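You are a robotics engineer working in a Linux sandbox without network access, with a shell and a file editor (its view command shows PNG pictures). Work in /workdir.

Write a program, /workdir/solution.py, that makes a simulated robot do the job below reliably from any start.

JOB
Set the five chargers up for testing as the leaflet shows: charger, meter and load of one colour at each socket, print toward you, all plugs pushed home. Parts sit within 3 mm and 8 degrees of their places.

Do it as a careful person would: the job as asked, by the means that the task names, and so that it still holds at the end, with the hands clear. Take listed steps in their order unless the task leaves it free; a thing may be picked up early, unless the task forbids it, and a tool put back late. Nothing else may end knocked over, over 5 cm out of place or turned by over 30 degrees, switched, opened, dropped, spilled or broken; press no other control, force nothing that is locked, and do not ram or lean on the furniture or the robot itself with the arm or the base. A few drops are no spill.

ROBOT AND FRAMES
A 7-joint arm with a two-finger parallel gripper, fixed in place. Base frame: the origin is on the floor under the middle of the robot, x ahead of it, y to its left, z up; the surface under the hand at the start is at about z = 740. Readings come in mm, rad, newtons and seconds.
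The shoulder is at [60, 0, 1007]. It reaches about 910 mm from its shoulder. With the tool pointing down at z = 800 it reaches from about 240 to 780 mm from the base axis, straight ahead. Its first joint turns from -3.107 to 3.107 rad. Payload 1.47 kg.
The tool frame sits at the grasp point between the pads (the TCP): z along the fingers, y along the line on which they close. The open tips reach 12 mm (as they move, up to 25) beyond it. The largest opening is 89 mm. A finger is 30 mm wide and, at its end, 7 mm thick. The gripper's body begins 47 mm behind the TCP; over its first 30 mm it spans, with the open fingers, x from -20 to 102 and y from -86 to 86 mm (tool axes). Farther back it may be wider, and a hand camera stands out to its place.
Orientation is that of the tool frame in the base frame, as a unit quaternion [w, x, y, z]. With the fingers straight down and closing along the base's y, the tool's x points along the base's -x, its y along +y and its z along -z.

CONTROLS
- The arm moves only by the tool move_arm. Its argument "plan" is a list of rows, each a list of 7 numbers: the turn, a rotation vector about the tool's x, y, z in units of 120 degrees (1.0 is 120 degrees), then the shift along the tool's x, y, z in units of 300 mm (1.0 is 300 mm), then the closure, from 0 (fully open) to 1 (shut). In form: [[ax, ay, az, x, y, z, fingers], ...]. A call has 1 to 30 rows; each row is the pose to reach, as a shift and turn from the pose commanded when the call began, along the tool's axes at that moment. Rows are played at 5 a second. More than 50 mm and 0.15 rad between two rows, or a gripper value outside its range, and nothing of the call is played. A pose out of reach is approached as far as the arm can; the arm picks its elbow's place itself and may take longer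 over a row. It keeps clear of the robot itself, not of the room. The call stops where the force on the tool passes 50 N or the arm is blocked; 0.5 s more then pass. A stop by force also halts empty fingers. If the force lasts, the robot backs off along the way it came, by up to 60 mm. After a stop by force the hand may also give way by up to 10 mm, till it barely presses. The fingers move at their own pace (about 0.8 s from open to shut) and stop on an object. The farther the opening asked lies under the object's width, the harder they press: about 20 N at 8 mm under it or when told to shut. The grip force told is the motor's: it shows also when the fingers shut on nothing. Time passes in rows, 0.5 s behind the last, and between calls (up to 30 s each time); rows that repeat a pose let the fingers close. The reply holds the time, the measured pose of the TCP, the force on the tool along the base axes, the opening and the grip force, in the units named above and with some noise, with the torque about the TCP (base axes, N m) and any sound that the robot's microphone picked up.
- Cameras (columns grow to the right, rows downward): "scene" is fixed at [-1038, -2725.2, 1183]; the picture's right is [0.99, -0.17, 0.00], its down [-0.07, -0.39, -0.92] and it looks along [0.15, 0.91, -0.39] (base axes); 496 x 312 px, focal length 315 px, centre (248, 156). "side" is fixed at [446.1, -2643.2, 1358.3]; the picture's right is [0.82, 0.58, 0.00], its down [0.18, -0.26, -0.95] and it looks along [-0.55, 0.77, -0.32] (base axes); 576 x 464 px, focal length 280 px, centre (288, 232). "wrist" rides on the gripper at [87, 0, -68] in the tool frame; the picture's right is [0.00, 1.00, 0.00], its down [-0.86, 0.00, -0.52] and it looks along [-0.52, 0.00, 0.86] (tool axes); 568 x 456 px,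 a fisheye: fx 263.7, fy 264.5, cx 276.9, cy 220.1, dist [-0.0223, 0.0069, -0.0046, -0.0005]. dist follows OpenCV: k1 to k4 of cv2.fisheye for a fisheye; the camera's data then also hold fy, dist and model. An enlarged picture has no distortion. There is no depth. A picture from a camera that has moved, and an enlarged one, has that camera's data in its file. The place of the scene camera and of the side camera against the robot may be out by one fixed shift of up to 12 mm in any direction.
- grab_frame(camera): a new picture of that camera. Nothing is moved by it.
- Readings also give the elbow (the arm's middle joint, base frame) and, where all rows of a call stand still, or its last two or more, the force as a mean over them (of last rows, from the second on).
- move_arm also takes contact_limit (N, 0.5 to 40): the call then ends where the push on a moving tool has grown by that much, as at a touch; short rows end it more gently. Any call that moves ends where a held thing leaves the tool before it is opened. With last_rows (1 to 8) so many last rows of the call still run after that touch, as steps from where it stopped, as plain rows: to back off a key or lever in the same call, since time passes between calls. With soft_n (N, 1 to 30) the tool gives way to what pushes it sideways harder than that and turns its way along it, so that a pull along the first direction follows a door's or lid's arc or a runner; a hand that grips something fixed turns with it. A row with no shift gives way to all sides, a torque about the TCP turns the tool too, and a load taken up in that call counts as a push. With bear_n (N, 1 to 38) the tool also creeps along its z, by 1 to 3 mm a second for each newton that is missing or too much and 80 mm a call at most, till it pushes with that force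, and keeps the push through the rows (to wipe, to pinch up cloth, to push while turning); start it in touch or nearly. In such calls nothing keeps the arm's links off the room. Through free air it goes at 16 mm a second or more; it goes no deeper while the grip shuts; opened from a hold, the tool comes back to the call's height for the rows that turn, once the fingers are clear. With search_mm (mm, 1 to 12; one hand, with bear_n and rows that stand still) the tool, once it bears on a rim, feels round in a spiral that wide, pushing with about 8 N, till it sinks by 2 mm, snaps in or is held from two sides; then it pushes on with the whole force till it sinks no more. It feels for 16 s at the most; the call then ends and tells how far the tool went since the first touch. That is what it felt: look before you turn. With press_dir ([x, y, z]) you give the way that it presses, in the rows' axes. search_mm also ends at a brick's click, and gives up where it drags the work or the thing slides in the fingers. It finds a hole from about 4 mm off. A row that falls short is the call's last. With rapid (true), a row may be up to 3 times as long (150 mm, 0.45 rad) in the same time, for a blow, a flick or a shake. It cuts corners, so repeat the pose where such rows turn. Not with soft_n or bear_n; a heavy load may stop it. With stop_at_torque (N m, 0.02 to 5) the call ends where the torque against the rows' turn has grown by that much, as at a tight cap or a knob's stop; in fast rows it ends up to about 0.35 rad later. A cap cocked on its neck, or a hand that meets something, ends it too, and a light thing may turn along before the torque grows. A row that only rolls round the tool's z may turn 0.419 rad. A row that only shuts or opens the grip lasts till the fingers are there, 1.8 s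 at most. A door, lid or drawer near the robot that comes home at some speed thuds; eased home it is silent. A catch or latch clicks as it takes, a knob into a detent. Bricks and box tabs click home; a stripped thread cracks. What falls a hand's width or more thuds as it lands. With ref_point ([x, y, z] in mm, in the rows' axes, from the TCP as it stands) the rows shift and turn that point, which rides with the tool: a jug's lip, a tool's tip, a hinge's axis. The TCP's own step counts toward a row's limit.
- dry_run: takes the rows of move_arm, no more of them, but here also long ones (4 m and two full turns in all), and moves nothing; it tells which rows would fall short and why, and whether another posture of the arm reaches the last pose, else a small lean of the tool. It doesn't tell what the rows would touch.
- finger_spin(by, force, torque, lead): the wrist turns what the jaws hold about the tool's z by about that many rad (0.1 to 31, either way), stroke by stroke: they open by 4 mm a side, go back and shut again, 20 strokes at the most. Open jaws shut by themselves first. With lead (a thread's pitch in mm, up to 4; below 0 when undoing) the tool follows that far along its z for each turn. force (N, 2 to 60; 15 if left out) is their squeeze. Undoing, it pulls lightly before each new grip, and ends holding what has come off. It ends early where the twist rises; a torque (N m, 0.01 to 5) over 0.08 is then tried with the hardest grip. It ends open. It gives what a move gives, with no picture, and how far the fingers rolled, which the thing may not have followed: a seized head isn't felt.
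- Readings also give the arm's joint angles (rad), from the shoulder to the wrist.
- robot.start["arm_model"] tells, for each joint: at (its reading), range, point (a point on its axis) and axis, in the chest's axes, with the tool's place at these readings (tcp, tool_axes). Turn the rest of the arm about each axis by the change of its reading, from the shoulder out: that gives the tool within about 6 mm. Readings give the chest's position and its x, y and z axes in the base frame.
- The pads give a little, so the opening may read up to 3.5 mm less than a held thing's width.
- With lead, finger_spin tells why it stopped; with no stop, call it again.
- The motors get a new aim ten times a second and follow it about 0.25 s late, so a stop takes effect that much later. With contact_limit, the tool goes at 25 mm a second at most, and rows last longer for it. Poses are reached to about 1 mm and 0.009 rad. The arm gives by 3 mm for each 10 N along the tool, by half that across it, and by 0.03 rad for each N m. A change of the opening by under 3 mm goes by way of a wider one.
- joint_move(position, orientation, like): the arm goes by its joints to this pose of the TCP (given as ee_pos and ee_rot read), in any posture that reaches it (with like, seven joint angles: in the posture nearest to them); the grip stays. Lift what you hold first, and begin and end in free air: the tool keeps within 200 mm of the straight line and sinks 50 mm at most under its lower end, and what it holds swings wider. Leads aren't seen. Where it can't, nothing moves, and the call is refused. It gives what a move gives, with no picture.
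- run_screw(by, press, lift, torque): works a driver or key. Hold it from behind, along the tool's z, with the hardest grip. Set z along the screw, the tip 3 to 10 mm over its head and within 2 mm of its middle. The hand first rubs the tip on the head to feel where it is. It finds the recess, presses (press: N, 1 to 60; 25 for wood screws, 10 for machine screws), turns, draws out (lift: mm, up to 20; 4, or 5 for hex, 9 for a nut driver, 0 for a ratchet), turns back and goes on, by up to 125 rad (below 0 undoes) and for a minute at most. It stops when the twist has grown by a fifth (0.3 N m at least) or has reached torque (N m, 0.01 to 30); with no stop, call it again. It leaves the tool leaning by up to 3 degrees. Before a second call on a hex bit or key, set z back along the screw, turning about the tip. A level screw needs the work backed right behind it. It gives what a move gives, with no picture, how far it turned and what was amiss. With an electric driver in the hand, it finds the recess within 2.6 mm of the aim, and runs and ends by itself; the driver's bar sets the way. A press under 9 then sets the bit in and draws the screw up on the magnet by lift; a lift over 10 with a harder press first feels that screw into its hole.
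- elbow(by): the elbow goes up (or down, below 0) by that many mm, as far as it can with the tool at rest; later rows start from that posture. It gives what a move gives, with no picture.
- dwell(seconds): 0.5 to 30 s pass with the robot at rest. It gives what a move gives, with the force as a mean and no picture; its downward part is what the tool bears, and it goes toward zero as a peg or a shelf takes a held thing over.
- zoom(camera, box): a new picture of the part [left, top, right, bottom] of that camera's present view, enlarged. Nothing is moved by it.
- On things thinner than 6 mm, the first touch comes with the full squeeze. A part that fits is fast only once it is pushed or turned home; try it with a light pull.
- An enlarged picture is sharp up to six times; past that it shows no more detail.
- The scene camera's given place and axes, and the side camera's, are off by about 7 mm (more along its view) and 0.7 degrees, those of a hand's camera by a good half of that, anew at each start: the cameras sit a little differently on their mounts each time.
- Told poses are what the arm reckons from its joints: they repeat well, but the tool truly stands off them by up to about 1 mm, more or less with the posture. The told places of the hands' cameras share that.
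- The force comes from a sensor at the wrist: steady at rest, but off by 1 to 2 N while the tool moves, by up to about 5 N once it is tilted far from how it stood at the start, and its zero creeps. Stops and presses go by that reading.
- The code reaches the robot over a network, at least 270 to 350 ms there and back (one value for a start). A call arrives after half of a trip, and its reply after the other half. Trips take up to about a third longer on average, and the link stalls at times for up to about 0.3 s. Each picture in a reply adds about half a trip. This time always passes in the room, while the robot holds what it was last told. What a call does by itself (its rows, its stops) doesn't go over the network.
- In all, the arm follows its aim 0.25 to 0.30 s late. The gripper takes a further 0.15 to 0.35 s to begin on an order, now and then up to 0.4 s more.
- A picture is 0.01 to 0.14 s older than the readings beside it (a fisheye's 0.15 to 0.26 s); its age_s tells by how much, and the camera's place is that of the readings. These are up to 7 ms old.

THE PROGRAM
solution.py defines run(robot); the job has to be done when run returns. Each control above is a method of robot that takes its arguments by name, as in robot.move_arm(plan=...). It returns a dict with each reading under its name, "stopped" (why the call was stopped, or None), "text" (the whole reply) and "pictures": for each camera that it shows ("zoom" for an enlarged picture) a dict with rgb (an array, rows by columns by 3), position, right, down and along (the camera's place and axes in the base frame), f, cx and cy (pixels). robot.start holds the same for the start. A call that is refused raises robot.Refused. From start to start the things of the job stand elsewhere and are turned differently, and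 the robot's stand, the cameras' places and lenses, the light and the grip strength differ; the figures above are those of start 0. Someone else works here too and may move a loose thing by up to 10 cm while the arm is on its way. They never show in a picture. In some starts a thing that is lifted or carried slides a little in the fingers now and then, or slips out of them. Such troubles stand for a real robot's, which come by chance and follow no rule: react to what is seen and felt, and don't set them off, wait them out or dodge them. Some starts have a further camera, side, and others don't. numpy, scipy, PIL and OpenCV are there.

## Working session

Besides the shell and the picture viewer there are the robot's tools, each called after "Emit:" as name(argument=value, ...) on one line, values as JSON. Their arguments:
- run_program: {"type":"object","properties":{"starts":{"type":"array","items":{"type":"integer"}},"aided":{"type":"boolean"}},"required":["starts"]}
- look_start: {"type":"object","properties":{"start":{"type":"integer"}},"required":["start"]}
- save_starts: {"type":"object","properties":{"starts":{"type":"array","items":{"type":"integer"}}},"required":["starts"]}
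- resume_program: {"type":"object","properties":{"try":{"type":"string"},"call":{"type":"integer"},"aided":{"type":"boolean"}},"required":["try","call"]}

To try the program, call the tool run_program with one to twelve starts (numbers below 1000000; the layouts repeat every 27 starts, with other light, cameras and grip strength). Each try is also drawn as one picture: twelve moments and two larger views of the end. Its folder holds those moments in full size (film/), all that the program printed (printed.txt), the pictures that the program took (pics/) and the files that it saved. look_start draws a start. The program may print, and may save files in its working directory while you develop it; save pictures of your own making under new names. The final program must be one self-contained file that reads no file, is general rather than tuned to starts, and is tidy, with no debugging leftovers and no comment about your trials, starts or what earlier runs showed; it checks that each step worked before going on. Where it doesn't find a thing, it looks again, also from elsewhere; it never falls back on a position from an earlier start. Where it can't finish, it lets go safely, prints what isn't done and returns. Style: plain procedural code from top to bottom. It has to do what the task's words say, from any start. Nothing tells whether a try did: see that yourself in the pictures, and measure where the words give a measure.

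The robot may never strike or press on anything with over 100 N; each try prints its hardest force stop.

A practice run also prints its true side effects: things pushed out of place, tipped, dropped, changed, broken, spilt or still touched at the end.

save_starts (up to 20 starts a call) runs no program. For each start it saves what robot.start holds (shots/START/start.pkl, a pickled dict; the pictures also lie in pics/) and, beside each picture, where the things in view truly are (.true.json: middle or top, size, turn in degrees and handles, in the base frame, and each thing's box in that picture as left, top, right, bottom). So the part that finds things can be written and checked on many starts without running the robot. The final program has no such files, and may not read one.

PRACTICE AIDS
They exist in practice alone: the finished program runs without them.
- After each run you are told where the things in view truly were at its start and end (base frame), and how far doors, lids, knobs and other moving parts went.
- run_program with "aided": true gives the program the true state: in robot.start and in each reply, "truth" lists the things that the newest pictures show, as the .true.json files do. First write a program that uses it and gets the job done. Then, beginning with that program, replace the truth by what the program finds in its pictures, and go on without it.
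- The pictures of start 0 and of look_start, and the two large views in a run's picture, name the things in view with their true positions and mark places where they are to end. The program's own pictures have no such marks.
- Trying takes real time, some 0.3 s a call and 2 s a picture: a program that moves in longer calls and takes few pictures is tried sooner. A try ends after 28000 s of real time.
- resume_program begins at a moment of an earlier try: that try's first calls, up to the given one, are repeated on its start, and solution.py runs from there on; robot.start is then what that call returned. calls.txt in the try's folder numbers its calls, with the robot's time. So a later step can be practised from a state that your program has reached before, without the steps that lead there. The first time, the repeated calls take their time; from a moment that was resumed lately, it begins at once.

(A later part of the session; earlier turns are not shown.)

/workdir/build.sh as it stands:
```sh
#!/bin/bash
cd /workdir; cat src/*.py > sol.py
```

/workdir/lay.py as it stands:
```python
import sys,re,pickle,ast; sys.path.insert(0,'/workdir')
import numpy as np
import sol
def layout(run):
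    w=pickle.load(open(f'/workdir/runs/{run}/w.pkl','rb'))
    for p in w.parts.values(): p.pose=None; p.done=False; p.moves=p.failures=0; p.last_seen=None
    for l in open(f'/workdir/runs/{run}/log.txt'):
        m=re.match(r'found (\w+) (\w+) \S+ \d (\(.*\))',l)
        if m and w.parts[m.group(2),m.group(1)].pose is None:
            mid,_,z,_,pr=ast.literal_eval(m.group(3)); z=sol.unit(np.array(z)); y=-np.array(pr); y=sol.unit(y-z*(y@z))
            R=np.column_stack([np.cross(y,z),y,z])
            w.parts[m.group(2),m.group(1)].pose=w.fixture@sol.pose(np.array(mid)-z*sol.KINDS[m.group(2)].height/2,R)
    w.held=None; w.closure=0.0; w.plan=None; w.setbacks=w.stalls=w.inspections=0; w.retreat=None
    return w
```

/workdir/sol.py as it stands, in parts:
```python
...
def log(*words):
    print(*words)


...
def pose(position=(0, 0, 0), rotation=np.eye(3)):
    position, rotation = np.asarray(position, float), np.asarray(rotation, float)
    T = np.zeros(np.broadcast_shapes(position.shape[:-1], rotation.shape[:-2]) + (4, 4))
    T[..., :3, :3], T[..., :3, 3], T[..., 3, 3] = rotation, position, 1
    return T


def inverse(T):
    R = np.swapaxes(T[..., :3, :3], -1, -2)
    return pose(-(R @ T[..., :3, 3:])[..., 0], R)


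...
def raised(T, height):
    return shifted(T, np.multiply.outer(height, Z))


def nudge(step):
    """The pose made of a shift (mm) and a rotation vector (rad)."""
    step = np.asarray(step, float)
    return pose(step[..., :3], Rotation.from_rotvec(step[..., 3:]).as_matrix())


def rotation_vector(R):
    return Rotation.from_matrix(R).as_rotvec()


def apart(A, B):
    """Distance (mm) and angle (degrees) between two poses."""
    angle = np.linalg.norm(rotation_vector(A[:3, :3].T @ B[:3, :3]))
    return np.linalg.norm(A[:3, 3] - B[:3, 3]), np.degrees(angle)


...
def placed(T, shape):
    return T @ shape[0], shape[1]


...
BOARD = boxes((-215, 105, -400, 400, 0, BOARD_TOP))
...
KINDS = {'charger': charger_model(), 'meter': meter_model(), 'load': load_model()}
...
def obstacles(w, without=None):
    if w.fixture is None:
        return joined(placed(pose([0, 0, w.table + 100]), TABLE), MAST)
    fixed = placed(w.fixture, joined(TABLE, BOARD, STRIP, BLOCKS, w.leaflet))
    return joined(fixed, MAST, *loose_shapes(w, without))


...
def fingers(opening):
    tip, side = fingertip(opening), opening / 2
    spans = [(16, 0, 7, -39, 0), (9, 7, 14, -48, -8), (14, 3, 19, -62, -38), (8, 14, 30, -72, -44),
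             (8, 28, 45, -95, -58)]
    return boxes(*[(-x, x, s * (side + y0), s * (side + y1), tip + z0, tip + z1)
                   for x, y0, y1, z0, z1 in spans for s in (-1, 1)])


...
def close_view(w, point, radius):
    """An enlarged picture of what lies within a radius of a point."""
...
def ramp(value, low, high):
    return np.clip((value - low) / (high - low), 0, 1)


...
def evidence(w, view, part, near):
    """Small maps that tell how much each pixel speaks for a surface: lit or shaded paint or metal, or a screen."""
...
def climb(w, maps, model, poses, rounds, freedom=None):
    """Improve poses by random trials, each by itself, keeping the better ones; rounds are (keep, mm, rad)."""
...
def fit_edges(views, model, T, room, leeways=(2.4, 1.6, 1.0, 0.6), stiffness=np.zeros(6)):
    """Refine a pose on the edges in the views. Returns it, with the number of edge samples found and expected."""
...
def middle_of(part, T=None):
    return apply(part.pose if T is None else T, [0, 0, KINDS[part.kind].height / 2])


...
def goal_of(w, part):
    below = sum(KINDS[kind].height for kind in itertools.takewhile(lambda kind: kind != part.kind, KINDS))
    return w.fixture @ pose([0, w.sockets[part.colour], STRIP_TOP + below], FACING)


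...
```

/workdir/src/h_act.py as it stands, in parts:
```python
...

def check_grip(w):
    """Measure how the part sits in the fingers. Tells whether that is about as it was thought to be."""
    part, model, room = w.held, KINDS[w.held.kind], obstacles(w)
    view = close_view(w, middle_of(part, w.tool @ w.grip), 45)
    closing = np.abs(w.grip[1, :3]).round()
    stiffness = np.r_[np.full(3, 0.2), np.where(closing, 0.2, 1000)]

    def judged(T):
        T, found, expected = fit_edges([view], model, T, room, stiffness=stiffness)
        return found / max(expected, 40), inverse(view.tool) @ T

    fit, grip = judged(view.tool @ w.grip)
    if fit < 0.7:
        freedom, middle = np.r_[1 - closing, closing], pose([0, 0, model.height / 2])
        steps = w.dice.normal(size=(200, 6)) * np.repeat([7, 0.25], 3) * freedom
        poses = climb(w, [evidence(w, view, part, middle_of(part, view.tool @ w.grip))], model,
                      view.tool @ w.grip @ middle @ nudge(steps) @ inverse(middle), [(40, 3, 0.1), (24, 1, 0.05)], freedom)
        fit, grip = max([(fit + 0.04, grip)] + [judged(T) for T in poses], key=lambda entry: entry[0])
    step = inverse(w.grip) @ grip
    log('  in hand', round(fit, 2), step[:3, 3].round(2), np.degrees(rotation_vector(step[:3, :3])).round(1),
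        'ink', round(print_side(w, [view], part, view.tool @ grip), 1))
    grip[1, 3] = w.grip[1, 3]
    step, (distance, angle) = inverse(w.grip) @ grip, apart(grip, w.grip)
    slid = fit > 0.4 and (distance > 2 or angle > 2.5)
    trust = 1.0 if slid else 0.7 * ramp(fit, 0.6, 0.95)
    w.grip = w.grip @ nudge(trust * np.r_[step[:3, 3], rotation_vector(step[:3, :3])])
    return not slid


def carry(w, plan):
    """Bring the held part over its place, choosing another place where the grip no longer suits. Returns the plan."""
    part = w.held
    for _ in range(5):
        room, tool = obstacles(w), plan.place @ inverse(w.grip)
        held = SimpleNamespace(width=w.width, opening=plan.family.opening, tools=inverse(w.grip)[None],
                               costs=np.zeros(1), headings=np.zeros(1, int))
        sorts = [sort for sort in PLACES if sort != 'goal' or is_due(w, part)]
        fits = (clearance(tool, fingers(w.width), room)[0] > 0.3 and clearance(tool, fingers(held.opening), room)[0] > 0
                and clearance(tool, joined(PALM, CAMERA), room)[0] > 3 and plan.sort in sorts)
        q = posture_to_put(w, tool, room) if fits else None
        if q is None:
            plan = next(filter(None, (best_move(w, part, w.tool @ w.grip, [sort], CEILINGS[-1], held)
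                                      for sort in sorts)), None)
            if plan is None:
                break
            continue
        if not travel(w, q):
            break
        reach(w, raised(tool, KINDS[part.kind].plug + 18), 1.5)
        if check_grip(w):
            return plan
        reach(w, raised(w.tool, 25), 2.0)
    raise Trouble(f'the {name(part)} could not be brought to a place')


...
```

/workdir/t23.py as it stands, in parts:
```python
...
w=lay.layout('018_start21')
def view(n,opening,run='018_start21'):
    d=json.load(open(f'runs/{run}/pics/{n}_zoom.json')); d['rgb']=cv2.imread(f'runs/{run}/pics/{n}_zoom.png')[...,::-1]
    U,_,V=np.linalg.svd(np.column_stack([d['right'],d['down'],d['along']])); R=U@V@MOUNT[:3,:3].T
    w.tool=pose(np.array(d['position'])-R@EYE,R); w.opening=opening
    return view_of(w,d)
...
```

View /workdir/v/a.png

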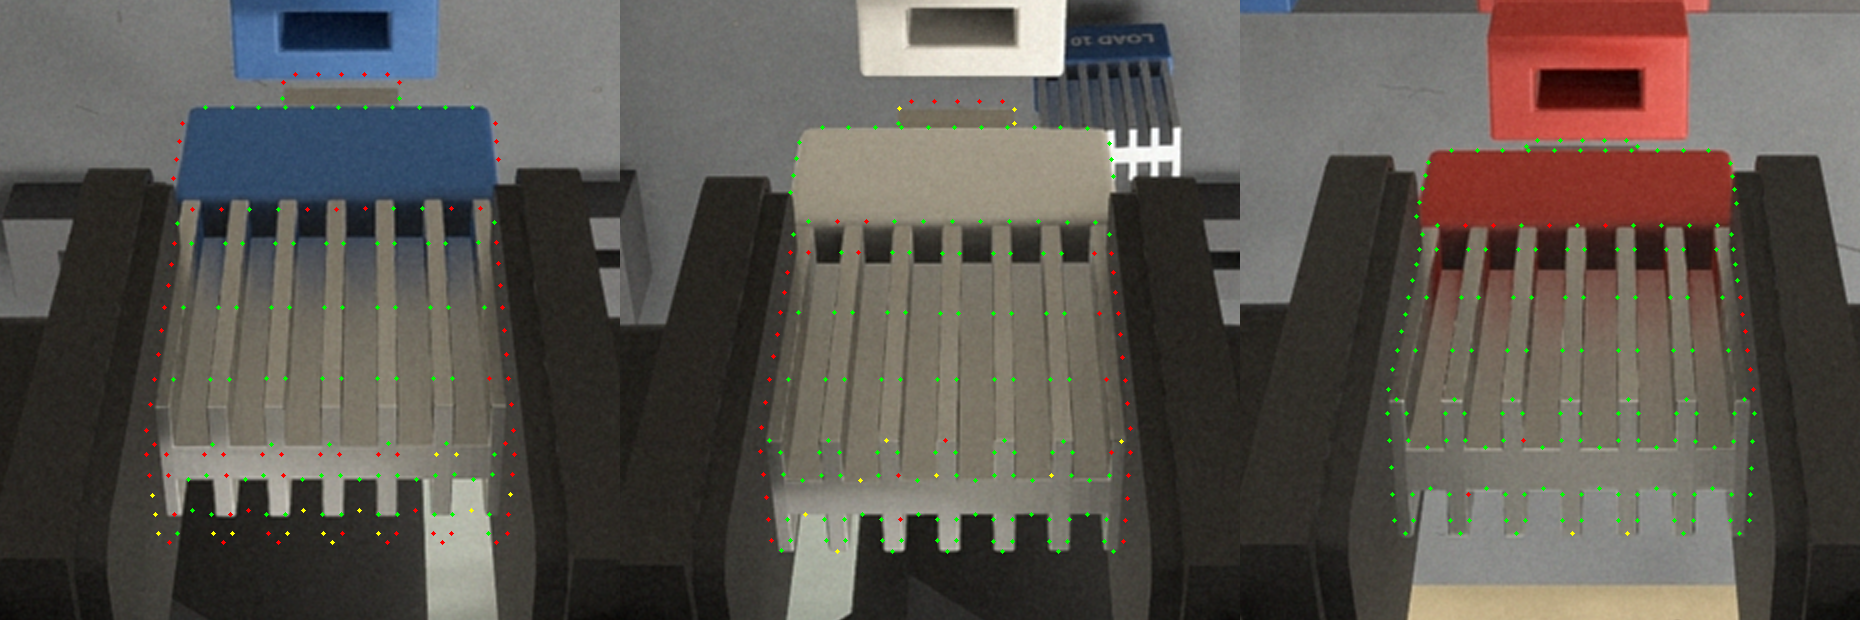

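```bash
cd /workdir && cat > t24.py <<'EOF'
import re,glob,time,os
from t23 import *
import t23
# in-hand pictures of the aided runs with the truth at that moment
def cases(run):
    L=open(f'runs/{run}/trace.txt').read().splitlines()
    zooms=sorted(int(os.path.basename(f).split('_')[0]) for f in glob.glob(f'runs/{run}/pics/*_zoom.png'))
    k=-1; true={}; part=None; width=0
    for l in L:
        m=re.match(r'\s+TRUE (\w+) \w+ (\w+) .*-> \((.*)\)',l)
        if m: true[m.group(2),m.group(1)]=[float(x) for x in m.group(3).split(',')]
        m=re.match(r'# \d+ (\w+) (\w+) -> (\w+) cost \S+ (\S+)',l)
        if m: part=(m.group(2),m.group(1)); sort=m.group(3); width=float(m.group(4))
        if ' zoom ' in l: k+=1
        if l.startswith('#   in hand') and sort=='goal': yield '%03d'%zooms[k],part,width,true[part],l[12:]
def judged(v,m,T,room,st,lee=(2.4,1.6,1.0,0.6)):
    T,f,e=fit_edges([v],m,T,room,lee,stiffness=st); return f/max(e,40),T
for run in ('018_start21','018_start0','018_start12'):
    W=lay.layout(run); t23.w.__dict__.update(W.__dict__); w=t23.w
    for n,key,width,tr,l in cases(run):
        if key[0]!='load' and run!='018_start21' or tr[4]>3: continue
        v=view(n,width,run); m=KINDS[key[0]]; room=placed(w.fixture,BOARD)
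        R=goal_of(w,w.parts[key])[:3,:3]; T=pose(np.array(tr[:3])-R@Z*(m.height-m.plug)/2,R)
        st=np.r_[0.2,0.2,0.2,0.2,1000,1000]; mid=pose([0,0,m.height/2])
        a=judged(v,m,T,room,st); t0=time.time()
        T0=raised(T,3.5)
        c=[judged(v,m,T0@mid@nudge([0,y,z,r,0,0])@inverse(mid),room,st) for y in (-3,0,3) for z in (-6,-3,0,3,6) for r in (-0.12,0,0.12)]
        b=max(c,key=lambda e:e[0])
        f=lambda e:'%.2f %s %.1f'%(e[0],(inverse(T)@e[1])[:3,3].round(1),np.degrees(rotation_vector((inverse(T)@e[1])[:3,:3]))[0])
        print(n,key,'| was',l[:4],'| truth',f(a),'| multi',f(b),sum(e[0]>b[0]-0.03 for e in c),'%.1fs'%(time.time()-t0))
EOF
timeout 550 python3 t24.py
```

```text
290 ('charger', 'white') | was 0.88 | truth 0.91 [ 1.3 -0.8  1.1] 0.8 | multi 0.92 [ 1.3 -0.8  1.2] 0.7 2 0.2s
296 ('charger', 'white') | was 0.91 | truth 0.92 [ 1.9 -0.7  1.3] 0.8 | multi 0.92 [ 1.7 -0.3  1.8] 0.4 4 0.2s
324 ('charger', 'red') | was 0.97 | truth 0.94 [1.3 0.4 0.7] 0.0 | multi 0.94 [1.3 0.3 1.1] 0.1 3 0.2s
332 ('charger', 'red') | was 0.97 | truth 0.95 [1.1 0.6 0.7] 0.2 | multi 0.94 [1.  0.5 1.2] 0.2 1 0.2s
395 ('charger', 'green') | was 0.86 | truth 0.89 [ 1.5 -0.5  0.8] 1.3 | multi 0.91 [ 1.5 -1.   0.4] 1.3 4 0.2s
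404 ('charger', 'green') | was 0.81 | truth 0.82 [ 1.2 -0.3  1.1] 1.2 | multi 0.82 [ 1.2 -0.3  1.1] 1.2 4 0.2s
468 ('charger', 'yellow') | was 0.93 | truth 0.98 [1.9 0.1 0.9] 0.1 | multi 0.98 [2.  0.  1.1] -0.0 1 0.2s
476 ('charger', 'yellow') | was 0.91 | truth 1.00 [1.5 0.3 1. ] 0.8 | multi 1.00 [1.5 0.2 1.3] 0.8 2 0.2s
550 ('charger', 'blue') | was 0.65 | truth 0.95 [ 1.2 -0.2  1.2] 2.9 | multi 0.95 [ 1.2 -0.1  1.3] 2.8 5 0.2s
599 ('meter', 'red') | was 0.95 | truth 0.54 [ 0.8  0.8 -0.2] 1.5 | multi 0.92 [ 1.2 -2.   0.4] 2.2 3 0.2s
625 ('meter', 'green') | was 0.85 | truth 0.84 [ 1.8 -1.1  0.9] 1.1 | multi 0.85 [ 1.6 -2.   0.1] 1.5 2 0.2s
651 ('meter', 'blue') | was 0.79 | truth 0.74 [1.5 0.4 0.9] 2.4 | multi 0.82 [1.3 0.  2.3] -0.3 1 0.2s
677 ('meter', 'yellow') | was 0.89 | truth 0.56 [ 1.9  0.  -0.5] 0.4 | multi 0.86 [ 1.5 -2.   0.4] 1.4 2 0.2s
704 ('meter', 'white') | was 0.9  | truth 0.48 [ 1.7  1.3 -0.6] 2.2 | multi 0.88 [1.5 0.2 2.5] 0.3 3 0.2s
731 ('load', 'red') | was 0.83 | truth 0.42 [-0.1 -1.2 -0.4] -3.7 | multi 0.57 [-0.1 -1.3  1.1] 0.3 3 0.5s
757 ('load', 'green') | was 0.83 | truth 0.41 [ 0.  -0.3  0.3] -0.1 | multi 0.59 [-0.  -1.8  1.6] -0.6 5 0.4s
782 ('load', 'blue') | was 0.63 | truth 0.44 [-0.2  1.8  0.5] 5.9 | multi 0.66 [ 1.2 -0.7  1. ] 7.3 1 0.4s
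842 ('load', 'white') | was 0.72 | truth 0.31 [ 0.1  0.4 -0.2] 0.8 | multi 0.51 [0.4 1.9 6.7] -3.8 3 0.4s
868 ('load', 'blue') | was 0.93 | truth 0.92 [ 1.1 -0.6  1.3] 1.4 | multi 0.92 [ 1.1 -0.6  1.3] 1.3 5 0.4s
741 ('load', 'red') | was 0.93 | truth 0.93 [-0.8 -1.1  0.4] -0.1 | multi 0.94 [-0.8 -1.   0.6] -0.2 3 0.4s
766 ('load', 'green') | was 0.91 | truth 0.91 [-0.5 -1.2  0.3] 0.5 | multi 0.92 [-0.5 -1.8 -0.2] 0.4 3 0.4s
792 ('load', 'blue') | was 0.92 | truth 0.93 [-0.5 -0.6  0.4] 0.7 | multi 0.93 [-0.5 -0.6  0.6] 0.5 4 0.4s
819 ('load', 'yellow') | was 0.86 | truth 0.87 [-0.8 -0.7 -0.3] -0.1 | multi 0.87 [-0.8 -0.6 -0.2] -0.3 4 0.4s
844 ('load', 'white') | was 0.84 | truth 0.83 [-0.7 -0.4 -0.3] 0.8 | multi 0.83 [-0.7 -0.3 -0.1] 0.7 3 0.4s
759 ('load', 'red') | was 0.92 | truth 0.55 [ 0.  -1.   0.5] -0.1 | multi 0.57 [ 0.  -1.7 -0.4] 0.9 4 0.5s
783 ('load', 'green') | was 0.84 | truth 0.81 [-0.8 -1.1 -0. ] 0.6 | multi 0.85 [-0.9 -1.9 -0.8] 0.7 1 0.5s
807 ('load', 'blue') | was 0.9  | truth 0.73 [-1.  -0.8  0.2] -0.8 | multi 0.80 [-1.1 -0.7  0.3] -0.9 1 0.5s
832 ('load', 'yellow') | was 0.87 | truth 0.57 [-0.1  0.5 -0. ] 0.0 | multi 0.58 [-0.4 -2.   3.6] 2.7 5 0.5s
857 ('load', 'white') | was 0.83 | truth 0.51 [-0.2 -0.6  0.9] 0.4 | multi 0.57 [-0.7  1.2  3.8] -2.2 2 0.4s
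```

```bash
cd /workdir && python3 - <<'EOF'
import re
p='src/h_act.py'; s=open(p).read()
a=s.index('def check_grip'); b=s.index('def carry')
s=s[:a]+'''def grip_seen(w, view):
    """The held part's pose in the tool's frame as a picture shows it, and how well (0 to 1) its edges fit."""
    model, room, believed = KINDS[w.held.kind], obstacles(w), view.tool @ w.grip
    closing, middle = np.abs(w.grip[1, :3]).round(), pose([0, 0, model.height / 2])
    freedom, stiffness = np.r_[1 - closing, closing], np.r_[np.full(3, 0.2), np.where(closing, 0.2, 1000)]

    def judged(T):
        T, found, expected = fit_edges([view], model, T, room, stiffness=stiffness)
        fit = found / max(expected, 40)
        return fit - 0.005 * sum(apart(T, believed)), inverse(view.tool) @ T, fit

    def scattered(T, count, reach, twist):
        steps = w.dice.normal(size=(count, 6)) * np.repeat([reach, twist], 3) * freedom
        return T @ middle @ nudge(steps) @ inverse(middle)

    ranked = [judged(believed)]
    if ranked[0][2] < 0.85:
        maps = [evidence(w, view, w.held, middle_of(w.held, believed))]
        ranked += map(judged, climb(w, maps, model, scattered(believed, 200, 7, 0.25),
                                    [(40, 3, 0.1), (24, 1, 0.05)], freedom))
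        ranked += map(judged, scattered(believed, 60, 3, 0.05))
        ranked += map(judged, scattered(view.tool @ max(ranked, key=lambda entry: entry[0])[1], 20, 1.2, 0.03))
    return max(ranked, key=lambda entry: entry[0])[1:]


def check_grip(w):
    """Measure how the part sits in the fingers. Tells whether that is about as it was thought to be."""
    view = close_view(w, middle_of(w.held, w.tool @ w.grip), 45)
    grip, fit = grip_seen(w, view)
    step = inverse(w.grip) @ grip
    log('  in hand', round(fit, 2), step[:3, 3].round(2), np.degrees(rotation_vector(step[:3, :3])).round(1))
    grip[1, 3] = w.grip[1, 3]
    step, (distance, angle) = inverse(w.grip) @ grip, apart(grip, w.grip)
    slid = fit > 0.5 and (distance > 2.5 or angle > 2.5)
    trust = 1.0 if slid else 0.7 * ramp(fit, 0.6, 0.95)
    w.grip = w.grip @ nudge(trust * np.r_[step[:3, 3], rotation_vector(step[:3, :3])])
    return not slid


'''+s[b:]
open(p,'w').write(s)
EOF
./build.sh; cat > t25.py <<'EOF'
import re,glob,time,os
from t23 import *
import t23
exec(open('t24.py').read().split('def judged')[0].split('import t23\n')[1])
for run in ('018_start21','018_start12'):
    W=lay.layout(run); t23.w.__dict__.update(W.__dict__); w=t23.w
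    for n,key,width,tr,l in cases(run):
        if key[0]!='load' and run!='018_start21' or tr[4]>3: continue
        v=view(n,width,run); m=KINDS[key[0]]; w.held=w.parts[key]
        R=goal_of(w,w.parts[key])[:3,:3]; T=pose(np.array(tr[:3])-R@Z*(m.height-m.plug)/2+[0,0,0.7],R)
        g=inverse(v.tool)@T; g[1,3]=0; out=[]
        for slide in ([0,0,0,0],[0,3.5,0,0],[3,-3,0.1,0],[-4,6,-0.2,0]):
            w.grip=g@nudge([0,slide[0],slide[1],slide[2],0,0]); t0=time.time()
            G,fit=grip_seen(w,v); st=inverse(g)@G
            out.append('%.2f %s %.1f'%(fit,st[:3,3].round(1),np.degrees(rotation_vector(st[:3,:3]))[0]))
        print(n,key[0][0],key[1],'|',' | '.join(out),'%.1fs'%(time.time()-t0))
EOF
timeout 550 python3 t25.py
```

```text
290 c white | 0.87 [ 0.1 -0.7  0.6] 0.7 | 0.93 [ 0.2 -0.7  0.6] 0.7 | 0.93 [ 0.1 -0.7  0.5] 0.8 | 0.91 [ 0.1 -0.9  0.5] 0.6 0.6s
296 c white | 0.89 [ 0.  -0.5  0.9] 0.6 | 0.94 [ 0.  -0.2  1.2] 0.3 | 0.95 [ 0.2 -0.5  0.8] 0.7 | 0.96 [ 0.  -0.4  1.5] -1.1 0.6s
324 c red | 0.93 [0.1 0.3 0.5] 0.1 | 0.93 [ 0.4 -0.   2.5] 0.5 | 0.92 [-0.1  5.8 -1.4] 6.4 | 0.96 [0.3 0.1 1.5] 0.3 0.6s
332 c red | 0.94 [0.1 0.5 0.7] 0.3 | 0.93 [0.4 0.2 2.5] 0.6 | 0.93 [ 0.   6.1 -1. ] 6.6 | 0.97 [0.4 0.3 2.2] 0.5 0.6s
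395 c green | 0.86 [-0.1 -0.5  0.1] 1.3 | 0.90 [-0.1 -0.5  0.1] 1.3 | 0.89 [-0.  -0.8 -0.4] 1.7 | 0.89 [-0.2 -0.4  0.2] 1.3 0.6s
404 c green | 0.85 [-0.2 -0.7 -0.1] 1.5 | 0.83 [-0.1 -0.6 -0. ] 1.5 | 0.82 [-0.2 -0.5  0.2] 1.4 | 0.81 [-0.2 -0.2  0.6] 1.1 0.6s
468 c yellow | 0.93 [-0.1  0.   0.5] 0.0 | 1.00 [-0.1  0.6  0.8] 0.8 | 1.00 [-0.1  3.5  0.7] 4.5 | 1.00 [-0.1  2.2  0.4] 2.9 0.5s
476 c yellow | 0.96 [-0.3  0.1  0.7] 0.7 | 0.85 [-0.1  0.   2.5] 1.2 | 1.00 [-0.3  2.9  0.8] 4.3 | 0.84 [-0.  -2.5  3.3] -1.8 0.6s
550 c blue | 0.92 [-0.2 -0.1  0.6] 2.8 | 0.95 [-0.  -0.3  0.5] 2.7 | 0.93 [-0.1 -0.2  0.5] 2.8 | 0.94 [-0.1 -0.4  0.2] 3.0 0.6s
599 m red | 0.94 [ 0.2 -0.9  1.1] 0.8 | 0.90 [ 0.3 -0.1  2.1] -0.1 | 0.95 [ 0.3 -0.8  1.3] 0.7 | 0.95 [ 0.2 -1.1  1. ] 1.0 0.6s
625 m green | 0.89 [ 0.1 -1.1  0.3] 0.9 | 0.88 [ 0.1 -1.2  0.2] 1.0 | 0.88 [ 0.  -1.7 -0.3] 1.3 | 0.89 [ 0.2 -1.2  0.3] 0.7 0.6s
651 m blue | 0.91 [ 0.2 -0.3  1.1] 0.3 | 0.90 [ 0.2 -0.1  1.4] 0.0 | 0.89 [ 0.2 -0.2  1.3] 0.1 | 0.90 [ 0.3 -0.1  1.4] -0.1 0.6s
677 m yellow | 0.92 [ 0.2 -0.5  1.7] -1.0 | 0.93 [ 0.2 -0.7  1.4] -0.8 | 0.88 [ 0.1 -1.3  0.5] 0.9 | 0.95 [ 0.2 -1.   1.6] -1.3 0.6s
704 m white | 0.91 [0.3 0.2 1.8] 0.2 | 0.90 [0.2 0.3 1.9] 0.1 | 0.90 [ 0.3 -0.3  1.2] 0.8 | 0.92 [0.2 0.3 1.9] 0.2 0.6s
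731 l red | 0.88 [ 0.  -1.4  0.3] 0.3 | 0.92 [-0.  -1.9 -0.7] 0.8 | 0.93 [-0.  -2.1 -1. ] 1.0 | 0.91 [-0.  -1.7 -0.3] 0.7 1.1s
757 l green | 0.86 [ 0.4 -1.8  0.9] -0.5 | 0.89 [ 0.4 -2.3  0.7] -1.0 | 0.89 [ 0.4 -2.6  0.6] -0.8 | 0.86 [ 0.4 -3.4  0.7] -2.4 1.1s
782 l blue | 0.86 [ 0.  -1.4  0.1] 0.8 | 0.92 [-0.1 -1.9 -0.7] 1.5 | 0.91 [-0.1 -2.2 -1.2] 2.0 | 0.90 [-0.  -1.7 -0.3] 1.1 1.1s
842 l white | 0.85 [-0.1 -2.2 -0.1] 1.8 | 0.85 [-0.1 -2.3 -0.2] 1.7 | 0.84 [-0.1 -2.2 -0.2] 2.0 | 0.82 [-0.1 -1.9  0.4] 1.3 1.0s
868 l blue | 0.92 [-0.4 -0.6  0.7] 1.3 | 0.92 [-0.5 -0.9  0.5] 1.4 | 0.92 [-0.5 -1.   0.3] 2.1 | 0.92 [-0.4 -0.8  0.6] 1.1 1.1s
759 l red | 0.89 [-0.1 -1.2 -0.3] -0.3 | 0.94 [-0.  -2.  -1.1] -0.2 | 0.94 [-0.  -1.8 -0.9] -0.2 | 0.93 [-0.  -1.6 -0.6] -0.5 1.1s
783 l green | 0.85 [ 0.1 -1.6 -1.2] 0.5 | 0.84 [ 0.1 -1.9 -1.6] 0.9 | 0.84 [ 0.1 -1.5 -1.4] 1.1 | 0.85 [ 0.1 -2.  -1.6] 0.8 1.1s
807 l blue | 0.87 [-0.1 -0.7 -0.7] -0.1 | 0.92 [-0.1 -1.3 -1.2] 0.0 | 0.90 [-0.1 -1.2 -1.4] 0.6 | 0.90 [-0.1 -1.1 -1.2] 0.3 1.1s
832 l yellow | 0.87 [-0.1  1.2 -0.8] 0.9 | 0.89 [-0.1  1.2 -0.9] 0.7 | 0.92 [-0.1  1.5 -1.7] -0.2 | 0.75 [-0.1 -5.6  3.8] -22.6 1.0s
857 l white | 0.81 [-0.4 -0.9 -0.2] 0.7 | 0.81 [-0.3 -1.2 -0.7] 1.3 | 0.81 [-0.3 -1.2 -0.8] 1.4 | 0.81 [-0.4 -1.2 -0.5] 0.8 1.0s
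```

```bash
cd /workdir && grep -B22 -A12 "a move was stopped" runs/018_start21/trace.txt | grep -v " zoom \| dwell " | python3 -c "
import sys,re
for l in sys.stdin:
    l=l.rstrip().replace('move_arm','mv').replace('joint_move','JM').replace(\"'\",'').replace(', ',',').replace('.0,',',').replace('.0]',']')
    print(l[:190])
"; grep -B6 "no clear way" runs/018_start0/trace.txt | cut -c1-230
```

```text
      TRUE blue wall charger (342,602,839,135,2) -> (342,603,890,135,2)
498 966.3 JM {like: [0.78,0.5,-0.01,1.45,0,1.19,-0.02]} [498.6,424.6,935.3] [-0.002,0.923,0.384,0] [0.791,0.504,-0.03,1.449,0.019,1.187,-0.031] [0.3,-0.1,-0.5] 36.0
      TRUE blue wall charger (342,603,890,135,2) -> (498,425,910,-45,2)
499 967.5 JM {like: [0.78,0.55,-0.01,1.53,0,1.07,-0.02]} [498.6,424.4,886.2] [-0.002,0.923,0.385,0] [0.785,0.545,-0.023,1.531,0.017,1.065,-0.031] [-0.1,-0.4,-0.8] 36.0
      TRUE blue wall charger (498,425,910,-45,2) -> (498,425,860,-45,2)
500 969.6 mv {contact_limit: 5,rows: 4,to: [0.2,-0.3,23.4,1]} [498.6,425.3,862.2] [0.002,0.925,0.381,-0.002]  [0.5,0.2,-0.3] 36.0
      TRUE blue wall charger (498,425,860,-45,2) -> (498,425,836,-45,2)
#   in hand 0.65 [-0.12 -1.24  0.48] [-3.4  0.   0. ] ink 1.0
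503 973.2 mv {contact_limit: 5,rows: 4,to: [-0.1,0.1,-25,1]} [498.5,425,887.3] [0.001,0.925,0.381,-0.001]  [0.1,-0.2,-0.3] 36.0
      TRUE blue wall charger (498,425,836,-45,2) -> (498,425,861,-45,2)
504 974.6 JM {like: [0.77,0.45,-0.01,1.54,0,1.09,-0.02]} [498.2,424,934.9] [-0.01,0.924,0.381,0.029] [0.784,0.45,-0.017,1.546,0.007,1.084,-0.016] [0.2,0.5,-0.8] 36.0
      TRUE blue wall charger (498,425,861,-45,2) -> (499,425,909,-45,6)
505 975.8 JM {like: [0.77,0.5,-0.01,1.62,0,0.96,-0.02]} [497.8,423.8,885.6] [-0.01,0.924,0.381,0.029] [0.78,0.497,-0.012,1.621,0.005,0.963,-0.014] [0.3,0.2,-0.7] 36.0
      TRUE blue wall charger (499,425,909,-45,6) -> (498,425,860,-45,5)
506 978.0 mv {contact_limit: 5,rows: 4,to: [-1,-0.4,23.3,1]} [497.6,424.4,862.3] [-0.013,0.923,0.384,0.025]  [0.1,0,-0.7] 36.0
      TRUE blue wall charger (498,425,860,-45,5) -> (498,426,836,-45,5)
      TRUE blue wall charger (498,426,836,-45,5) -> (498,426,837,-45,5)
#   in hand 0.68 [-0.11  0.02  0.18] [-0.2  0.   0. ] ink 1.0
509 981.0 mv {contact_limit: 5,rows: 4,to: [-0.8,0.4,15,1]} [498.1,424.8,848.2] [-0.01,0.922,0.385,0.028]  [0.2,-0.1,0.3] 36.0 stopped in row 4: the force on the tool changed by as much as w
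      TRUE blue wall charger (498,426,837,-45,5) -> (498,426,822,-45,5)
# PRINT Setback: a move was stopped: stopped in row 4: the force on the tool changed by as much as was asked; the commanded pose now lies on the rows line,as far along as the tool got.
510 982.9 mv {rows: 5,to: [1.8,0.1,-29.9,1]} [497.9,424.8,878.1] [-0.01,0.922,0.385,0.028]  [-0.3,0.2,-0.4] 36.0
      TRUE blue wall charger (498,426,822,-45,5) -> (498,426,852,-45,5)
511 984.1 JM {like: [0.78,0.46,-0.01,1.56,0,1.07,-0.02]} [498.6,425.5,928.3] [-0.01,0.922,0.385,0.029] [0.771,0.461,0,1.552,-0.002,1.068,-0.019] [0.6,0,-0.5] 36.0
      TRUE blue wall charger (498,426,852,-45,5) -> (499,427,903,-45,6)
512 985.2 JM {like: [0.77,0.45,-0.01,1.55,0,1.09,-0.02]} [498.2,424.5,935.5] [-0.01,0.922,0.385,0.029] [0.77,0.452,0,1.543,-0.002,1.086,-0.019] [0.1,0.2,-0.8] 36.0
      TRUE blue wall charger (499,427,903,-45,6) -> (499,426,910,-45,6)
513 986.4 JM {like: [0.77,0.5,-0.01,1.62,0,0.96,-0.02]} [497.9,424.4,885] [-0.01,0.923,0.385,0.028] [0.766,0.499,0.005,1.62,-0.005,0.963,-0.017] [-0.2,0.3,-0.7] 36.0
      TRUE blue wall charger (499,426,910,-45,6) -> (498,425,859,-45,5)
514 988.5 mv {contact_limit: 5,rows: 4,to: [-1.5,0,22.7,1]} [498,424,862] [-0.01,0.924,0.381,0.028]  [-0.4,0,-0.3] 36.0
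      TRUE blue wall charger (498,425,859,-45,5) -> (498,425,836,-45,5)
#   in hand 0.7 [-0.11  0.02  0.09] [-0.1  0.   0. ] ink 1.0
      TRUE blue wall charger (503.0, -1.0, 803.0, -90.0, 0) -> (503.0, -1.0, 804.0, -90.0, 0)
#    press 1.5 {'soft_n': 2.223606797749979} [ 1.2 -1.5  2.1] [-0.04  0.02 -0.02] False 555
#   pressed yellow True [-4.6  2.9 -0.4] [ 1.2 -1.5  2.1]
306 559.0 move_arm {'contact_limit': 5.0, 'rows': 7, 'to': [0.8, 1.4, -60.0, 1.0]} [498.3, -190.0, 920.2] [-0.011, -0.386, 0.923, 0.008]  [0.5, 0.2, -0.5] 0.0  
# 559 green charger -> flat cost 2.2 36.0 50.0 [0, 0]
307 576.2 move_arm {'rows': 4, 'to': [0.0, 0.0, 0.0, 0.44]} [498.3, -190.0, 920.1] [-0.011, -0.386, 0.923, 0.008]  [0.7, 0.2, -0.5] 50.4  
# PRINT Setback: there is no clear way to the green charger.
```

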